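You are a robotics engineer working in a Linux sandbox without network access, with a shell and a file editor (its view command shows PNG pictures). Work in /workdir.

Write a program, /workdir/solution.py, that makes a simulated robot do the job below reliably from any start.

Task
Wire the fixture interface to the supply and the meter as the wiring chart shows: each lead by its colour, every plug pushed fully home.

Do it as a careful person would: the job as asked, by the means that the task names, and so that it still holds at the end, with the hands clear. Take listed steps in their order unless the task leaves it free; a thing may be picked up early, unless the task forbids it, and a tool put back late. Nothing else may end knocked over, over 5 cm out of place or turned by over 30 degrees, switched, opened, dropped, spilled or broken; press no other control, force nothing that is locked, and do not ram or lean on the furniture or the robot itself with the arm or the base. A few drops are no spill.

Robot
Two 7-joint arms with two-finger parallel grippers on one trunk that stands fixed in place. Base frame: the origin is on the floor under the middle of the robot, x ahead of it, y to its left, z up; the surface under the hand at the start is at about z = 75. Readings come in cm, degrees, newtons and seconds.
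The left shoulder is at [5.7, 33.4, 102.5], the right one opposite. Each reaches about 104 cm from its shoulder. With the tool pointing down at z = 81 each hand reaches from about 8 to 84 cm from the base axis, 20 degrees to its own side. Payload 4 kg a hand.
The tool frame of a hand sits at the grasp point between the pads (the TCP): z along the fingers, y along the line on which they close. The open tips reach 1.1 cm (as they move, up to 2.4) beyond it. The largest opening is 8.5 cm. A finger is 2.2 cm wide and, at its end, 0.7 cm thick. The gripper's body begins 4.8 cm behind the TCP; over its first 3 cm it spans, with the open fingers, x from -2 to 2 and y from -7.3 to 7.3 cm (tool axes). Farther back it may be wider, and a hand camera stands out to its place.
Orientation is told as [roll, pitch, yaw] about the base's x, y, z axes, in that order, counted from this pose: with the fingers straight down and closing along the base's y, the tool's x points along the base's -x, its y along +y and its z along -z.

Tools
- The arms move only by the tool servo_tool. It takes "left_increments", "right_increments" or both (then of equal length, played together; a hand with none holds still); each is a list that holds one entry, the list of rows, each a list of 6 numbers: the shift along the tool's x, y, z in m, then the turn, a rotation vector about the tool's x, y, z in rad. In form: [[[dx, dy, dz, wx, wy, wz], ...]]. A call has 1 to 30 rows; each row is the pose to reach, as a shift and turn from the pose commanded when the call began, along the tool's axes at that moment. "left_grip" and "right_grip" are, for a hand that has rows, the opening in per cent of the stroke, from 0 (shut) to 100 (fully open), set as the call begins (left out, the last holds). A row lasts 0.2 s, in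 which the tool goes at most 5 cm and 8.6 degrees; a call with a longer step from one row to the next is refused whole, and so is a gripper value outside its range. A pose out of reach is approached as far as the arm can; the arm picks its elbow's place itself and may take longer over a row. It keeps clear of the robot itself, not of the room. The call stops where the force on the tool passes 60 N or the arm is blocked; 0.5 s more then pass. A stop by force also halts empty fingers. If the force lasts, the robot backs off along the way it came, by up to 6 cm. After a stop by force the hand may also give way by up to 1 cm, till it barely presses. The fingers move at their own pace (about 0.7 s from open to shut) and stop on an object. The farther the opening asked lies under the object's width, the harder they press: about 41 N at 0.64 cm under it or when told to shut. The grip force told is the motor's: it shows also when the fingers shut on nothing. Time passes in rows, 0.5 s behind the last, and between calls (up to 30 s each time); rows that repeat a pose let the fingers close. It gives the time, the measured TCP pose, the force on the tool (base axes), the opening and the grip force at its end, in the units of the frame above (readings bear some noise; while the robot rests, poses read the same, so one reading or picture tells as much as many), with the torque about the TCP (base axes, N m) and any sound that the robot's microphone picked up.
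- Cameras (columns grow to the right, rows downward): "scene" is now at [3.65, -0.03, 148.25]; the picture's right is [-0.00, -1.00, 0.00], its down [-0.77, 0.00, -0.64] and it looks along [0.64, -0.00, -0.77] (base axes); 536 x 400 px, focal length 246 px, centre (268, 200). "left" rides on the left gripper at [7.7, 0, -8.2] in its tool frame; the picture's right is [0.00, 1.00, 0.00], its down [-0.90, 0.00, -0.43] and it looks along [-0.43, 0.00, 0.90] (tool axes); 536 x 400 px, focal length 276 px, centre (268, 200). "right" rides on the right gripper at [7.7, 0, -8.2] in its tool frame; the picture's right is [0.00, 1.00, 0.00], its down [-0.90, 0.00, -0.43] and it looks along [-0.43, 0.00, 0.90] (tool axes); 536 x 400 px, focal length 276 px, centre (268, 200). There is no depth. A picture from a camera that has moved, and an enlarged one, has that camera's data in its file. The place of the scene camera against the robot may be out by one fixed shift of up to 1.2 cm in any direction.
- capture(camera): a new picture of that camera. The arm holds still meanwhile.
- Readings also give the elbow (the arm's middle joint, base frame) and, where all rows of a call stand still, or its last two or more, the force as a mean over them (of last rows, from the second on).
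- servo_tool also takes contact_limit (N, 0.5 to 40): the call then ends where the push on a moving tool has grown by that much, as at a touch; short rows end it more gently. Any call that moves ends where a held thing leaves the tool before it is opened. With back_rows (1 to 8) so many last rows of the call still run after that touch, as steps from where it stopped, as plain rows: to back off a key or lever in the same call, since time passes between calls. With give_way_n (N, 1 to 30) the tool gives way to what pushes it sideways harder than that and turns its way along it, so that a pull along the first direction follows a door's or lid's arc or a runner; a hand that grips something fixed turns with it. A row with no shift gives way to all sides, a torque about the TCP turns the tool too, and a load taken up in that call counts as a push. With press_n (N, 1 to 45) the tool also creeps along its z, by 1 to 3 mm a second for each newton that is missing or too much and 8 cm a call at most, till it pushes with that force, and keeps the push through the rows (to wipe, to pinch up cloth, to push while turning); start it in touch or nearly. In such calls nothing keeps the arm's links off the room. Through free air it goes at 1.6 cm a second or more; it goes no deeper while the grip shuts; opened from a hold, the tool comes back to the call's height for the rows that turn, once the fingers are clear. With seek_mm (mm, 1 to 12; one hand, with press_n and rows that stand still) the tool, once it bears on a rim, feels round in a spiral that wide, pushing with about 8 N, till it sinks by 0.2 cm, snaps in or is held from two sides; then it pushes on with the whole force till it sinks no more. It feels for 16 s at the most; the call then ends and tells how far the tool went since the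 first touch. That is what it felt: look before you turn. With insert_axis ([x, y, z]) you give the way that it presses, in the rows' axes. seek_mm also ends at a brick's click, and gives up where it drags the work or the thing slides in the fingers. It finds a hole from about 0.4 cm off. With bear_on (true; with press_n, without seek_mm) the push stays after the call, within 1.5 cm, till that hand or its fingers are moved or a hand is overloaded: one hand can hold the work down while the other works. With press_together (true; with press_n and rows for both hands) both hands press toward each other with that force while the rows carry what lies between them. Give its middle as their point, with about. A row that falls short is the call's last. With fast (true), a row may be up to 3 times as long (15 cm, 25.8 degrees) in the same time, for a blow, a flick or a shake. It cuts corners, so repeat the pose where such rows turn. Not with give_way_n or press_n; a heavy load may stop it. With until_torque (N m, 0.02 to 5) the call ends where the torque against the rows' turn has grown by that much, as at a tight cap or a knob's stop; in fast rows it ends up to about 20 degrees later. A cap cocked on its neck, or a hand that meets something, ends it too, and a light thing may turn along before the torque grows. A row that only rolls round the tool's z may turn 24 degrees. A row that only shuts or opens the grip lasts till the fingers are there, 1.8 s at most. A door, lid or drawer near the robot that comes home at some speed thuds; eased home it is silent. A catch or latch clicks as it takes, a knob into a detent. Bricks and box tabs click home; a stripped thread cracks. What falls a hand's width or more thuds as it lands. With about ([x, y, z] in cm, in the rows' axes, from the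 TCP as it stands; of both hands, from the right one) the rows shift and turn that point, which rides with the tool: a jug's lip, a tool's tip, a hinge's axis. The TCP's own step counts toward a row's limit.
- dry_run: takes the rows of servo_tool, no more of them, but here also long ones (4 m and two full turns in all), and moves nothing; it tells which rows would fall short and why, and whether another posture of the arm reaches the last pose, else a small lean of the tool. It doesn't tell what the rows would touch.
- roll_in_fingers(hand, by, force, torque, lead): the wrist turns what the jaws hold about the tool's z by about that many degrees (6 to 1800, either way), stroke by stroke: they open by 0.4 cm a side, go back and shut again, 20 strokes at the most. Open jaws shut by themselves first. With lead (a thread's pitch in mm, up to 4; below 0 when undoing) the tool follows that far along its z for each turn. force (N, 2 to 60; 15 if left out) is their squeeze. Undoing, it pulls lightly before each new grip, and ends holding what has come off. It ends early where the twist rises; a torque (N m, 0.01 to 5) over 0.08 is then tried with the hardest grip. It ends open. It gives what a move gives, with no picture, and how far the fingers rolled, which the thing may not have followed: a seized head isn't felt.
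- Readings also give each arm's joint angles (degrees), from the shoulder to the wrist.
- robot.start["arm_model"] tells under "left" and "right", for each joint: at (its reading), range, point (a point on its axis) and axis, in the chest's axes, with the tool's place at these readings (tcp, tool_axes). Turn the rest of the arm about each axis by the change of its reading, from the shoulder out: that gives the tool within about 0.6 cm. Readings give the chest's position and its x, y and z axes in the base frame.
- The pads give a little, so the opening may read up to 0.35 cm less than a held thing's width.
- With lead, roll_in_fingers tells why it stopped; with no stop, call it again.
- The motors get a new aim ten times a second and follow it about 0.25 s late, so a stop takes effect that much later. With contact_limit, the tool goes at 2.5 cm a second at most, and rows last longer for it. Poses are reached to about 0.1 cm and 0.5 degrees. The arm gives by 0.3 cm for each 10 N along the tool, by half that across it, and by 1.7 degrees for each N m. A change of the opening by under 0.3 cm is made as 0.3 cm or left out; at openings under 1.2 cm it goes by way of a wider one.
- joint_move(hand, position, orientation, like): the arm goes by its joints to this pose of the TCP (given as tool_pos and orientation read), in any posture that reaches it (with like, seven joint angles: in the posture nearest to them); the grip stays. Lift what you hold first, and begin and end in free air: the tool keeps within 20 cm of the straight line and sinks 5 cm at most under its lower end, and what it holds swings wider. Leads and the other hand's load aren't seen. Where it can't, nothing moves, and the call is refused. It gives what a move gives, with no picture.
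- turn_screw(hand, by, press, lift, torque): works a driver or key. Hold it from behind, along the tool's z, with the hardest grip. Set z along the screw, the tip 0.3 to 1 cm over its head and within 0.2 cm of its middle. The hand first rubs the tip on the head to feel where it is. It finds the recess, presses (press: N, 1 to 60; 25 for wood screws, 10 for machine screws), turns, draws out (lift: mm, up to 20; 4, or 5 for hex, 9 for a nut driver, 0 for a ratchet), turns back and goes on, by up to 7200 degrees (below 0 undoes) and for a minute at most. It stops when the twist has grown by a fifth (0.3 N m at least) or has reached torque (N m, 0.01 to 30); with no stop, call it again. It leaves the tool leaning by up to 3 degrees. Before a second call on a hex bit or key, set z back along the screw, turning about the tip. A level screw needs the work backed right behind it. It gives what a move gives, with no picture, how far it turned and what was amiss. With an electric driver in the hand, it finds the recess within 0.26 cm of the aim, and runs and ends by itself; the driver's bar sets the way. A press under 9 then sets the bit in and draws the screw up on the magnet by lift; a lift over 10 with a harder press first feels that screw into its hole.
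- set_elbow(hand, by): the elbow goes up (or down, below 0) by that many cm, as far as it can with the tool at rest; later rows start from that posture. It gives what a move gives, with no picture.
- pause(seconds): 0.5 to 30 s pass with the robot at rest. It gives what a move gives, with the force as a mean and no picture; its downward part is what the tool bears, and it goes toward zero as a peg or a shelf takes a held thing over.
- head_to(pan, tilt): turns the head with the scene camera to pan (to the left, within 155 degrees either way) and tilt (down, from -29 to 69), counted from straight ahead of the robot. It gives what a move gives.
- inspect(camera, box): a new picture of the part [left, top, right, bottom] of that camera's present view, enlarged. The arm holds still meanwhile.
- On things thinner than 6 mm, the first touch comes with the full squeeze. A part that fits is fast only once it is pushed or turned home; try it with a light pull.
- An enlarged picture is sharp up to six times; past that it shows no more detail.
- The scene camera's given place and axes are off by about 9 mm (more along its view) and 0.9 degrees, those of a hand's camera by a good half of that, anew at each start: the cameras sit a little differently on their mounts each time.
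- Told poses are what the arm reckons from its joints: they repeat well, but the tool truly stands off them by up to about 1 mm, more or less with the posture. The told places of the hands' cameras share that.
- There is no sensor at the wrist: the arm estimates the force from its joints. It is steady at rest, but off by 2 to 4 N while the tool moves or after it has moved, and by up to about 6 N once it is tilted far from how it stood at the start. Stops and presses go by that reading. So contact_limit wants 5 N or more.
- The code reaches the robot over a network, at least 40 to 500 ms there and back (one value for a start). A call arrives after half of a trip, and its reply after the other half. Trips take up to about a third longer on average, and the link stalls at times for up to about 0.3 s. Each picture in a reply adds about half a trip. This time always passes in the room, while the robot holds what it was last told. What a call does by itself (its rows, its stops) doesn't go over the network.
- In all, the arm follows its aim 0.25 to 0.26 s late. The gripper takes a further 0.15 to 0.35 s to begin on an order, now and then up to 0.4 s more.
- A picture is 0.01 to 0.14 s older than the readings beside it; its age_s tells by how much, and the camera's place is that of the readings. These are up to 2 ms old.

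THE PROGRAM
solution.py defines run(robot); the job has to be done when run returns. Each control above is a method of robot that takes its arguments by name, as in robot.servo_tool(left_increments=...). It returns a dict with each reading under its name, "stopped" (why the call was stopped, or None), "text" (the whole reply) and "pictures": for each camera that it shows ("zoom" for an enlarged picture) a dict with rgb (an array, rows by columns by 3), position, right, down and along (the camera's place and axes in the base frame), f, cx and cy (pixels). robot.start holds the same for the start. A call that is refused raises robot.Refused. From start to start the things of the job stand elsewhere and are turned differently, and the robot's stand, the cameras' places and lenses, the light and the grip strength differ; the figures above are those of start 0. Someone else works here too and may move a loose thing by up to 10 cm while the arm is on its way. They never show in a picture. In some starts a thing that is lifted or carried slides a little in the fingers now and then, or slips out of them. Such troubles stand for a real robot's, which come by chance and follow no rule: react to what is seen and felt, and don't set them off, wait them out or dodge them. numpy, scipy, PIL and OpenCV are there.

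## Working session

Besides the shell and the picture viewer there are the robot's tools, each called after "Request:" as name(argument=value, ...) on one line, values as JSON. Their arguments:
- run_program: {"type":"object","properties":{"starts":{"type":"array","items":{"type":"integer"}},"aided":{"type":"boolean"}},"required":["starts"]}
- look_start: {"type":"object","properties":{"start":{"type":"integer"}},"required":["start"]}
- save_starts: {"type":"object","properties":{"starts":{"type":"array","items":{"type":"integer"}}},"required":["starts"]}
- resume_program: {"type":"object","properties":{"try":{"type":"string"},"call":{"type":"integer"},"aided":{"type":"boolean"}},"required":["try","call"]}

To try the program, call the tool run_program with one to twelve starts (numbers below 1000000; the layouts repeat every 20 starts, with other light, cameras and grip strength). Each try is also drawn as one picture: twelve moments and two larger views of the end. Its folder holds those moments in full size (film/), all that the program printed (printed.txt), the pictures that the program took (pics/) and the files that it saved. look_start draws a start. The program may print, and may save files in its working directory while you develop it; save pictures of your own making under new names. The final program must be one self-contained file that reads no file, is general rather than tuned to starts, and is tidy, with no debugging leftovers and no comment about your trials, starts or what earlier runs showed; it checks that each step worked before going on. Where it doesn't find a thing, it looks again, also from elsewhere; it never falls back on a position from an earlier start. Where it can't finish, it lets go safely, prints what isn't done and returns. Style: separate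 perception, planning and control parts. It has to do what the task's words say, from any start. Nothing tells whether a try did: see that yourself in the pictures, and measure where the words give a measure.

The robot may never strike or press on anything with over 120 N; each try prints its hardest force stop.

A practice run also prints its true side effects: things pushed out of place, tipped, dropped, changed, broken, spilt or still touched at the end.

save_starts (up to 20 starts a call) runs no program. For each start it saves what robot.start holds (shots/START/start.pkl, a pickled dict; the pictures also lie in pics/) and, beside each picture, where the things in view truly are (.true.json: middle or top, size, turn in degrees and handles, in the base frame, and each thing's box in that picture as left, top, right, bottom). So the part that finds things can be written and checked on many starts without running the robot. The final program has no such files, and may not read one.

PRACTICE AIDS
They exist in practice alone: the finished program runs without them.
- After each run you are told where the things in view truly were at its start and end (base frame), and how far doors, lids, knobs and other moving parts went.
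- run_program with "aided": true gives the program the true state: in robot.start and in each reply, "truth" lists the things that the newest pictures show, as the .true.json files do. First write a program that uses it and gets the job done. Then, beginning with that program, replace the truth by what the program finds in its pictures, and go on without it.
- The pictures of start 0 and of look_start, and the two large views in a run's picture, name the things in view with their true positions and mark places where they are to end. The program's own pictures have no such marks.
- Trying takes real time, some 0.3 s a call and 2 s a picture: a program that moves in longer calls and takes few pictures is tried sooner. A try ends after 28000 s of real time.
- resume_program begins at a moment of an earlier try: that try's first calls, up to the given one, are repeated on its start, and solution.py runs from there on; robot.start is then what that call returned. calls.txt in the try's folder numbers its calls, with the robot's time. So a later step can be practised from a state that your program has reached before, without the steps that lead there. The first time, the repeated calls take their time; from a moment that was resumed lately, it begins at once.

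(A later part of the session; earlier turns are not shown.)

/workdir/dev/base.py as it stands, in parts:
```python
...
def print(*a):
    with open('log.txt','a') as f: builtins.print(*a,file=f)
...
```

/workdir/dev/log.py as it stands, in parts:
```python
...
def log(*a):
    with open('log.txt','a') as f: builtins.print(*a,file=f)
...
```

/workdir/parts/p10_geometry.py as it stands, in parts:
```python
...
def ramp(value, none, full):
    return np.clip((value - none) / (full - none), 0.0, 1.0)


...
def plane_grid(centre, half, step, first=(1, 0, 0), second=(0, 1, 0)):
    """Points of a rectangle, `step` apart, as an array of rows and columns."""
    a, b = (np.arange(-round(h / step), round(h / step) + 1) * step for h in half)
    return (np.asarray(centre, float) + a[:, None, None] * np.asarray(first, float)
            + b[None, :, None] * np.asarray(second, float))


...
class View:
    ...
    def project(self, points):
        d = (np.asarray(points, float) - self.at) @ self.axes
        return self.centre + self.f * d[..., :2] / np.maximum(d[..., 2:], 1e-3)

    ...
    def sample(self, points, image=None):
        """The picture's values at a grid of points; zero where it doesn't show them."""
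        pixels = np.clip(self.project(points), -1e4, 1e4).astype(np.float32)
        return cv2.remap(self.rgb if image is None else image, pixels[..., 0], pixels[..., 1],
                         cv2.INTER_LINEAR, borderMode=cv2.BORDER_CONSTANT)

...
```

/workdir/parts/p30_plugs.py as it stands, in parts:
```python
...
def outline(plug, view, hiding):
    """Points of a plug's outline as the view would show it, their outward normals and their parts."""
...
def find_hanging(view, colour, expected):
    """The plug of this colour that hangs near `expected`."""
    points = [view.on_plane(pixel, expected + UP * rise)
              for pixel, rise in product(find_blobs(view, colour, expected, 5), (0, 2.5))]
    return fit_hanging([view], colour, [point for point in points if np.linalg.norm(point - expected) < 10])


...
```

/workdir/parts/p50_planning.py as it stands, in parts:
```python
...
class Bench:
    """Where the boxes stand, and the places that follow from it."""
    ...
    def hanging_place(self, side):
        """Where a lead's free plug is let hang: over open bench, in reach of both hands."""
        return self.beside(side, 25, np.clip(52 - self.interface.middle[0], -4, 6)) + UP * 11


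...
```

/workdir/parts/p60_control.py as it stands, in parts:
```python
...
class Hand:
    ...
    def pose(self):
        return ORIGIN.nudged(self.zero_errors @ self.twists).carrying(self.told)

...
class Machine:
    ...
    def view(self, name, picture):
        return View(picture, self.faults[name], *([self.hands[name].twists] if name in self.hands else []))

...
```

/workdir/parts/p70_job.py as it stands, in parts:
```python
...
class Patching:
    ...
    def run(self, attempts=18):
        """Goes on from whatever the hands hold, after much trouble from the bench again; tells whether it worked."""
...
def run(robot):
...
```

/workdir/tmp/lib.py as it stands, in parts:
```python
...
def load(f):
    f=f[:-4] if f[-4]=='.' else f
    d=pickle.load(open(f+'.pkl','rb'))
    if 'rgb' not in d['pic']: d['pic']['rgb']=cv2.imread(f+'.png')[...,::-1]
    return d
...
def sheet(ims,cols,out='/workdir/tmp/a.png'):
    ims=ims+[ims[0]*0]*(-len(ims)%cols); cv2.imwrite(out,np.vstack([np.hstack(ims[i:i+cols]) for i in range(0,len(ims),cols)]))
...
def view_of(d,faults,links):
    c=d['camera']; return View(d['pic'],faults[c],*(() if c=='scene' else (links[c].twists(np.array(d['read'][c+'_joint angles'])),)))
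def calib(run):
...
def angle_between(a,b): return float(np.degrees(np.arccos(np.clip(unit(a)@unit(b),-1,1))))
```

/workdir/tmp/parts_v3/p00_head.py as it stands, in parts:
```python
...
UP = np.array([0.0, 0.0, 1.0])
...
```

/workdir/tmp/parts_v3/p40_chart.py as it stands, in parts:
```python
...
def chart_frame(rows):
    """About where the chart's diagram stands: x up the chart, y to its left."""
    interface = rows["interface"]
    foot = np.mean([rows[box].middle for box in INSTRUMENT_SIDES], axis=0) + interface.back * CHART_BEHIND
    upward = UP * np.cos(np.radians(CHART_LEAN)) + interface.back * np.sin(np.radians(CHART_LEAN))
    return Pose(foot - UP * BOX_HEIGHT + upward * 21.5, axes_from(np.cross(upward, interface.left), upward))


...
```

```bash
cd /workdir && for r in runs/032_*; do echo $r; grep -E "SETBACK" $r/log.txt | sort | uniq -c | head -5; done; for n in 33 37; do grep -E "FIT (find_hanging|fit_plug) white|PIC.*white_(watch|catch)|SETBACK" runs/032_start$n/log.txt | cut -c1-110 | head -60 | paste - - | head -30; done
```

```text
runs/032_start20
runs/032_start21
runs/032_start22
runs/032_start23
      1 SETBACK catch the left hand can't get to where it was sent
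      3 SETBACK hoist the right hand can't get to where it was sent
      1 SETBACK watch_hanging the left hand can't get to where it was sent
runs/032_start24
runs/032_start27
runs/032_start32
     21 SETBACK hoist the left hand can't get to where it was sent
      7 SETBACK lay_down the left hand can't get to where it was sent
runs/032_start33
      2 SETBACK catch the hanging plug isn't where it was seen
runs/032_start34
     16 SETBACK catch the hanging plug isn't where it was seen
runs/032_start35
runs/032_start36
runs/032_start37
      1 SETBACK catch the hanging plug isn't where it was seen
      1 SETBACK pick_up set_elbow was refused: 43.51360424533401 is not a number from -40 to 40
358 PIC 358_white_watchhanging_left	   FIT find_hanging white q0.90 [ 49.44 -21.93  83.43] tilt 12.9 az 21  cpu 0.1
360 PIC 360_white_watchhanging_left	   FIT find_hanging white q0.90 [ 49.45 -21.93  83.42] tilt 13.3 az 22  cpu 0.1
362 PIC 362_white_watchhanging_left	   FIT find_hanging white q0.93 [ 49.53 -21.96  83.36] tilt 14.8 az 24  cpu 0.1
364 PIC 364_white_catch_left	   FIT fit_plug white q0.22 [ 48.89 -21.75  84.08] tilt 15.5 az 27  cpu 0.0
   FIT fit_plug white q0.20 [ 48.76 -21.74  84.13] tilt 15.2 az 24  cpu 0.0	   FIT fit_plug white q0.21 [ 49.58 -21.95  83.42] tilt 15.7 az 29  cpu 0.0
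SETBACK catch the hanging plug isn't where it was seen	374 PIC 374_white_watchhanging_left
   FIT find_hanging white q0.90 [ 51.4  -31.27  85.8 ] tilt 1.8 az -27  cpu 0.1	376 PIC 376_white_watchhanging_left
   FIT find_hanging white q0.90 [ 49.16 -21.77  83.99] tilt 16.0 az 32  cpu 0.1	378 PIC 378_white_watchhanging_left
   FIT find_hanging white q0.91 [ 49.12 -21.76  84.01] tilt 16.0 az 31  cpu 0.1	380 PIC 380_white_watchhanging_left
   FIT find_hanging white q0.91 [ 49.23 -21.84  83.74] tilt 14.5 az 30  cpu 0.1	383 PIC 383_white_catch_left
   FIT fit_plug white q0.19 [ 48.85 -21.76  84.02] tilt 15.2 az 28  cpu 0.0	   FIT fit_plug white q0.22 [ 49.02 -21.79  83.95] tilt 14.5 az 28  cpu 0.0
   FIT fit_plug white q0.21 [ 48.93 -21.78  83.98] tilt 15.2 az 27  cpu 0.0	SETBACK catch the hanging plug isn't where it was seen
393 PIC 393_white_watchhanging_left	   FIT find_hanging white q0.91 [ 51.36 -31.25  85.81] tilt 1.7 az 63  cpu 0.1
395 PIC 395_white_watchhanging_left	   FIT find_hanging white q0.89 [ 51.39 -31.27  85.78] tilt 1.7 az 63  cpu 0.1
397 PIC 397_white_watchhanging_left	   FIT find_hanging white q0.96 [ 49.15 -21.78  83.9 ] tilt 16.1 az 30  cpu 0.1
399 PIC 399_white_watchhanging_left	   FIT find_hanging white q0.95 [ 49.19 -21.79  83.87] tilt 16.0 az 31  cpu 0.1
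401 PIC 401_white_watchhanging_left	   FIT find_hanging white q0.92 [ 51.2  -31.09  86.  ] tilt 3.0 az 62  cpu 0.1
403 PIC 403_white_watchhanging_left	   FIT find_hanging white q0.92 [ 51.2 -31.1  86. ] tilt 2.9 az 62  cpu 0.1
405 PIC 405_white_watchhanging_left	   FIT find_hanging white q0.88 [ 51.16 -31.06  86.04] tilt 2.9 az 62  cpu 0.1
407 PIC 407_white_catch_left	   FIT fit_plug white q0.74 [ 51.4  -31.29  85.76] tilt 1.5 az 63  cpu 0.0
   FIT fit_plug white q0.74 [ 51.4  -31.28  85.76] tilt 1.5 az 63  cpu 0.0	   FIT fit_plug white q0.74 [ 51.4  -31.29  85.76] tilt 1.5 az 63  cpu 0.0
SETBACK pick_up set_elbow was refused: 43.51360424533401 is not a number from -40 to 40	395 PIC 395_white_watchhanging_left
   FIT find_hanging white q0.91 [ 52.87 -35.14  86.62] tilt 2.1 az -13  cpu 0.1	397 PIC 397_white_watchhanging_left
   FIT find_hanging white q0.94 [ 49.35 -27.02  83.26] tilt 14.2 az 46  cpu 0.1	399 PIC 399_white_watchhanging_left
   FIT find_hanging white q0.88 [ 53.1  -35.32  86.39] tilt 0.8 az 79  cpu 0.1	401 PIC 401_white_watchhanging_left
   FIT find_hanging white q0.92 [ 49.55 -27.18  82.83] tilt 14.1 az 59  cpu 0.1	403 PIC 403_white_watchhanging_left
   FIT find_hanging white q0.88 [ 49.53 -27.16  82.87] tilt 14.4 az 59  cpu 0.1	405 PIC 405_white_watchhanging_left
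   FIT find_hanging white q0.94 [ 49.14 -26.87  83.86] tilt 15.0 az 29  cpu 0.1	407 PIC 407_white_watchhanging_left
   FIT find_hanging white q0.94 [ 49.15 -26.87  83.84] tilt 14.9 az 30  cpu 0.1	409 PIC 409_white_watchhanging_left
   FIT find_hanging white q0.92 [ 49.54 -27.18  82.82] tilt 13.8 az 59  cpu 0.1	411 PIC 411_white_watchhanging_left
   FIT find_hanging white q0.89 [ 52.88 -35.15  86.62] tilt 1.9 az -12  cpu 0.1	413 PIC 413_white_watchhanging_left
   FIT find_hanging white q0.93 [ 49.53 -27.18  82.82] tilt 14.1 az 59  cpu 0.1	415 PIC 415_white_watchhanging_left
   FIT find_hanging white q0.93 [ 49.54 -27.18  82.83] tilt 14.3 az 59  cpu 0.1	417 PIC 417_white_watchhanging_left
   FIT find_hanging white q0.94 [ 49.42 -27.08  83.1 ] tilt 14.3 az 51  cpu 0.1	420 PIC 420_white_catch_left
   FIT fit_plug white q0.13 [ 49.29 -26.92  83.05] tilt 1.7 az 10  cpu 0.0	   FIT fit_plug white q0.17 [ 48.5  -26.71  84.17] tilt 3.4 az 9  cpu 0.0
   FIT fit_plug white q0.21 [ 50.3  -27.44  81.93] tilt 9.5 az 20  cpu 0.0	SETBACK catch the hanging plug isn't where it was seen
430 PIC 430_white_watchhanging_left	   FIT find_hanging white q0.90 [ 49.03 -26.86  84.02] tilt 15.2 az 31  cpu 0.1
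432 PIC 432_white_watchhanging_left	   FIT find_hanging white q0.92 [ 52.76 -35.07  86.73] tilt 2.9 az 76  cpu 0.1
434 PIC 434_white_watchhanging_left	   FIT find_hanging white q0.93 [ 52.79 -35.1   86.7 ] tilt 2.8 az 76  cpu 0.1
436 PIC 436_white_watchhanging_left	   FIT find_hanging white q0.90 [ 49.03 -26.86  84.01] tilt 15.3 az 32  cpu 0.1
438 PIC 438_white_watchhanging_left	   FIT find_hanging white q0.91 [ 52.76 -35.07  86.73] tilt 2.8 az 76  cpu 0.1
440 PIC 440_white_watchhanging_left	   FIT find_hanging white q0.91 [ 52.79 -35.09  86.71] tilt 2.7 az 77  cpu 0.1
442 PIC 442_white_watchhanging_left	   FIT find_hanging white q0.91 [ 52.81 -35.11  86.69] tilt 2.7 az -13  cpu 0.1
444 PIC 444_white_catch_left	   FIT fit_plug white q0.84 [ 52.9  -35.18  86.59] tilt 3.0 az -12  cpu 0.0
   FIT fit_plug white q0.83 [ 52.9  -35.18  86.59] tilt 3.1 az -12  cpu 0.0	   FIT fit_plug white q0.84 [ 52.9  -35.18  86.59] tilt 3.0 az -12  cpu 0.0
487 PIC 487_white_watchhanging_left	   FIT find_hanging white q0.97 [ 53.3  -35.41  85.64] tilt 4.1 az 62  cpu 0.1
489 PIC 489_white_watchhanging_left	   FIT find_hanging white q0.97 [ 53.28 -35.4   85.66] tilt 4.2 az 62  cpu 0.1
491 PIC 491_white_watchhanging_left	   FIT find_hanging white q0.98 [ 53.26 -35.38  85.69] tilt 4.2 az 62  cpu 0.1
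493 PIC 493_white_catch_left	   FIT fit_plug white q0.82 [ 53.24 -35.38  85.7 ] tilt 4.3 az 62  cpu 0.0
   FIT fit_plug white q0.83 [ 53.24 -35.38  85.7 ] tilt 4.3 az 62  cpu 0.0	   FIT fit_plug white q0.83 [ 53.24 -35.38  85.7 ] tilt 4.3 az 62  cpu 0.0
```

```bash
cd /workdir && nproc && cat > tmp/t15.py <<'E'
exec(open('/workdir/tmp/lib.py').read())
from multiprocessing import Pool
def job(run):
    rows,F,links=calib(run); b=Bench(rows,chart_frame(rows)); out=[]
    for f in sorted(glob.glob(run+'/*_watchhanging_*.pkl')):
        k,c=os.path.basename(f).split('_')[:2]; d=load(f); v=view_of(d,F,links)
        side=1 if c in('black','orange','red','yellow') else -1
        t=time.process_time(); s=find_hanging(v,c,b.hanging_place(side))
        out.append((run[-2:],k,c,s.quality,None if s.pose is None else s.pose.at,None if s.pose is None else angle_between(s.pose.axes[:,2],-UP),time.process_time()-t,f))
    return out
cv2.setNumThreads(1)
with Pool(4) as p: R=sum(p.map(job,sorted(glob.glob('/workdir/runs/032_*'))),[])
pickle.dump(R,open('/workdir/tmp/t15.pk','wb'))
import collections
G_=collections.defaultdict(list)
for r in R: G_[r[2]].append(r[3])
for c,q in G_.items(): print(c,len(q),np.percentile(q,[0,5,25,50]))
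print(len(R),max(r[6] for r in R))
for r in R:
    if (r[3]<0.75 or r[5]>10) and not(r[0]=='34' and r[2]=='white'): print(*r[:3],'%.2f'%r[3],r[4],r[5] and round(r[5]))
E
OMP_NUM_THREADS=1 python tmp/t15.py
```

```text
2
black 52 [0.91 0.93 0.96 0.97]
orange 39 [0.9  0.94 0.96 0.98]
red 36 [0.9  0.92 0.96 0.98]
yellow 39 [0.95 0.95 0.97 0.98]
blue 43 [0.86 0.93 0.98 0.99]
green 54 [0.92 0.93 0.97 0.98]
white 182 [0.48 0.53 0.61 0.72]
purple 53 [0.9  0.94 0.98 0.99]
498 0.5415833749999992
22 354 white 0.68 [ 55.   -31.36  85.59] 2
22 356 white 0.70 [ 54.99 -31.36  85.59] 2
22 358 white 0.71 [ 54.98 -31.35  85.59] 2
22 360 white 0.70 [ 54.97 -31.34  85.6 ] 2
22 362 white 0.70 [ 54.96 -31.34  85.61] 1
22 364 white 0.71 [ 53.7  -21.73  85.87] 16
22 366 white 0.71 [ 54.99 -31.37  85.57] 2
22 368 white 0.70 [ 55.   -31.37  85.56] 2
22 370 white 0.70 [ 54.95 -31.32  85.62] 2
22 372 white 0.69 [ 54.98 -31.35  85.59] 2
22 374 white 0.71 [ 54.98 -31.35  85.6 ] 2
22 376 white 0.70 [ 54.97 -31.35  85.59] 2
22 378 white 0.69 [ 54.99 -31.36  85.59] 2
22 380 white 0.69 [ 54.98 -31.35  85.6 ] 2
22 382 white 0.71 [ 55.01 -31.39  85.56] 1
22 384 white 0.69 [ 54.96 -31.34  85.61] 2
22 386 white 0.71 [ 55.   -31.37  85.57] 2
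22 388 white 0.70 [ 54.98 -31.35  85.6 ] 2
22 390 white 0.69 [ 55.   -31.37  85.56] 2
22 392 white 0.70 [ 54.97 -31.34  85.6 ] 2
22 394 white 0.71 [ 55.   -31.37  85.57] 2
27 374 blue 0.99 [ 58.06 -35.48  87.  ] 14
27 376 blue 0.99 [ 58.03 -35.46  87.01] 14
27 378 blue 0.99 [ 58.04 -35.47  87.  ] 14
```

```bash
cd /workdir && cat > tmp/t16.py <<'E'
exec(open('/workdir/tmp/lib.py').read())
R=pickle.load(open('/workdir/tmp/t15.pk','rb'))
pick=[r for r in R if r[0]=='22' and r[1] in('364','366')]+[r for r in R if r[0]=='34' and r[2]=='white'][::22]+[r for r in R if r[0]=='33' and r[2]=='white'][:1]
ims=[]; C={}
for r in pick:
    run=os.path.dirname(r[7]); C.setdefault(run,calib(run)); rows,F,links=C[run]; v=view_of(load(r[7]),F,links); b=Bench(rows,chart_frame(rows))
    s=find_hanging(v,'white',b.hanging_place(-1)); im=v.rgb.astype(np.uint8)[...,::-1].copy()
    p,n,parts=outline(s.pose,v,())
    for u in v.project(p): cv2.circle(im,tuple(int(round(x)) for x in u),1,(255,0,255),-1)
    im=cv2.resize(im,(480,358),interpolation=cv2.INTER_AREA); cv2.putText(im,f"{r[0]} {r[1]} q{s.quality:.2f} {s.pose.at.round(1)} t{r[5]:.0f}",(2,14),0,.5,(0,255,255),1); ims.append(im)
sheet(ims[:9],3); print(len(ims),v.size)
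E
python tmp/t16.py
```

```text
8 [536 400]
```

View /workdir/tmp/a.png

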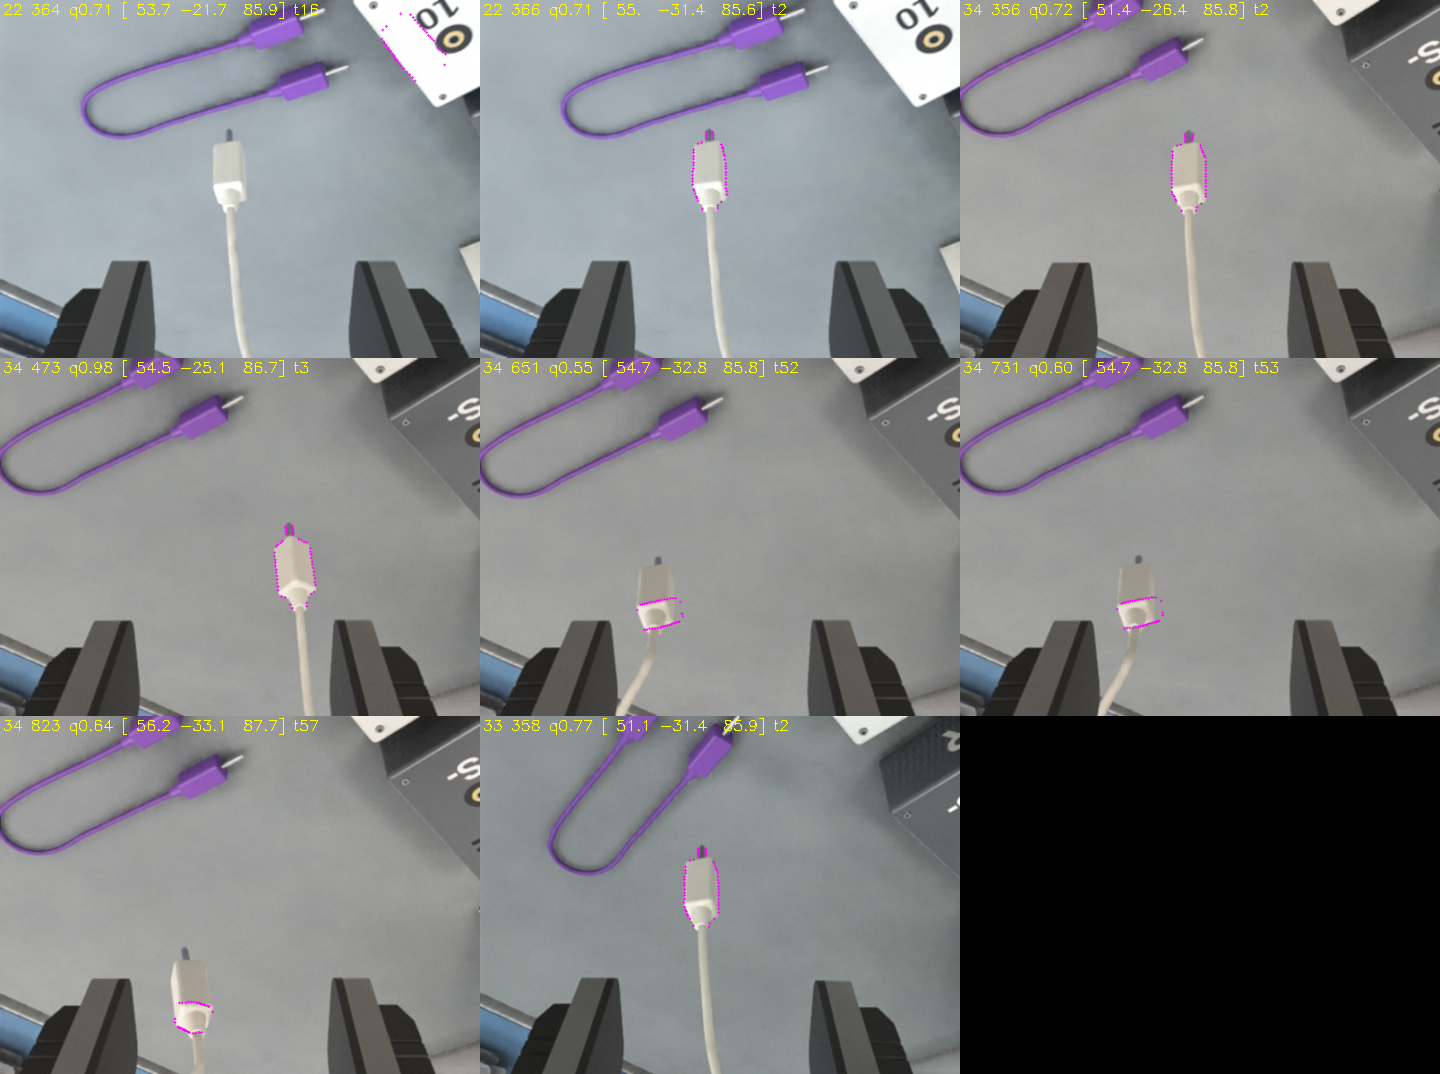

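```bash
cd /workdir && cat > tmp/t17.py <<'E'
exec(open('/workdir/tmp/lib.py').read())
R=pickle.load(open('/workdir/tmp/t15.pk','rb')); seen=set(); ims=[]
def bench_col(view):
    px=view.rgb[::4,::4].reshape(-1,3)/255; pl=px[(px.max(1)>.33)&(px.min(1)>.75*px.max(1))]
    return np.median(pl,0)
for r in R:
    if r[2]!='white' or r[0] in seen or r[3]<.66 or r[5]>8: continue
    seen.add(r[0]); run=os.path.dirname(r[7]); rows,F,links=calib(run); v=view_of(load(r[7]),F,links)
    g=bench_col(v); px=v.sample(plane_grid(r[4]-UP*.3,(.7,.25),.1,UP,v.axes[:,0])).reshape(-1,3)/255
    w=lambda c:np.log(c[...,0]/c[...,2])
    print(r[0],'bench',g,'w %.2f'%w(g),'plug',np.median(px,0),'rel warmth',np.percentile(w(px)-w(g),[5,50,95]),'rel val',np.percentile(px.max(1)/g.max(),[5,95]))
    for f in [r[7]]+sorted(glob.glob(run+'/*white_measurehold*.pkl'))[:1]:
        vv=view_of(load(f),F,links); gg=bench_col(vv); W=w(cv2.GaussianBlur(vv.rgb,(0,0),.7)+1)-w(gg)
        ims.append(cv2.resize(np.hstack([vv.rgb.astype(np.uint8)[...,::-1],cv2.cvtColor((ramp(W,-.02,.14)*255).astype(np.uint8),cv2.COLOR_GRAY2BGR)]),(400,150),interpolation=cv2.INTER_AREA))
sheet(ims,4)
E
python tmp/t17.py
```

```text
20 bench [0.69 0.74 0.76] w -0.10 plug [0.91 0.92 0.87] rel warmth [0.13 0.14 0.15] rel val [1.2  1.23]
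21 bench [0.57 0.61 0.65] w -0.12 plug [0.77 0.78 0.77] rel warmth [0.13 0.13 0.14] rel val [1.2  1.22]
22 bench [0.57 0.6  0.63] w -0.09 plug [0.71 0.71 0.68] rel warmth [0.13 0.14 0.14] rel val [1.13 1.15]
23 bench [0.6  0.64 0.65] w -0.09 plug [0.78 0.79 0.75] rel warmth [0.12 0.13 0.14] rel val [1.19 1.24]
24 bench [0.64 0.68 0.71] w -0.12 plug [0.87 0.88 0.86] rel warmth [0.12 0.13 0.13] rel val [1.2  1.28]
27 bench [0.53 0.57 0.56] w -0.06 plug [0.71 0.72 0.66] rel warmth [0.13 0.13 0.14] rel val [1.24 1.28]
32 bench [0.54 0.57 0.59] w -0.08 plug [0.87 0.86 0.82] rel warmth [0.14 0.14 0.15] rel val [1.34 1.51]
33 bench [0.53 0.56 0.56] w -0.05 plug [0.7  0.69 0.64] rel warmth [0.13 0.14 0.14] rel val [1.24 1.27]
34 bench [0.62 0.62 0.61] w 0.01 plug [0.77 0.74 0.68] rel warmth [0.11 0.12 0.12] rel val [1.23 1.27]
35 bench [0.57 0.63 0.65] w -0.13 plug [0.7  0.73 0.7 ] rel warmth [0.13 0.14 0.15] rel val [1.11 1.14]
36 bench [0.54 0.54 0.53] w 0.01 plug [0.73 0.69 0.63] rel warmth [0.14 0.15 0.15] rel val [1.34 1.36]
37 bench [0.64 0.67 0.69] w -0.08 plug [0.84 0.84 0.8 ] rel warmth [0.13 0.13 0.13] rel val [1.18 1.23]
```

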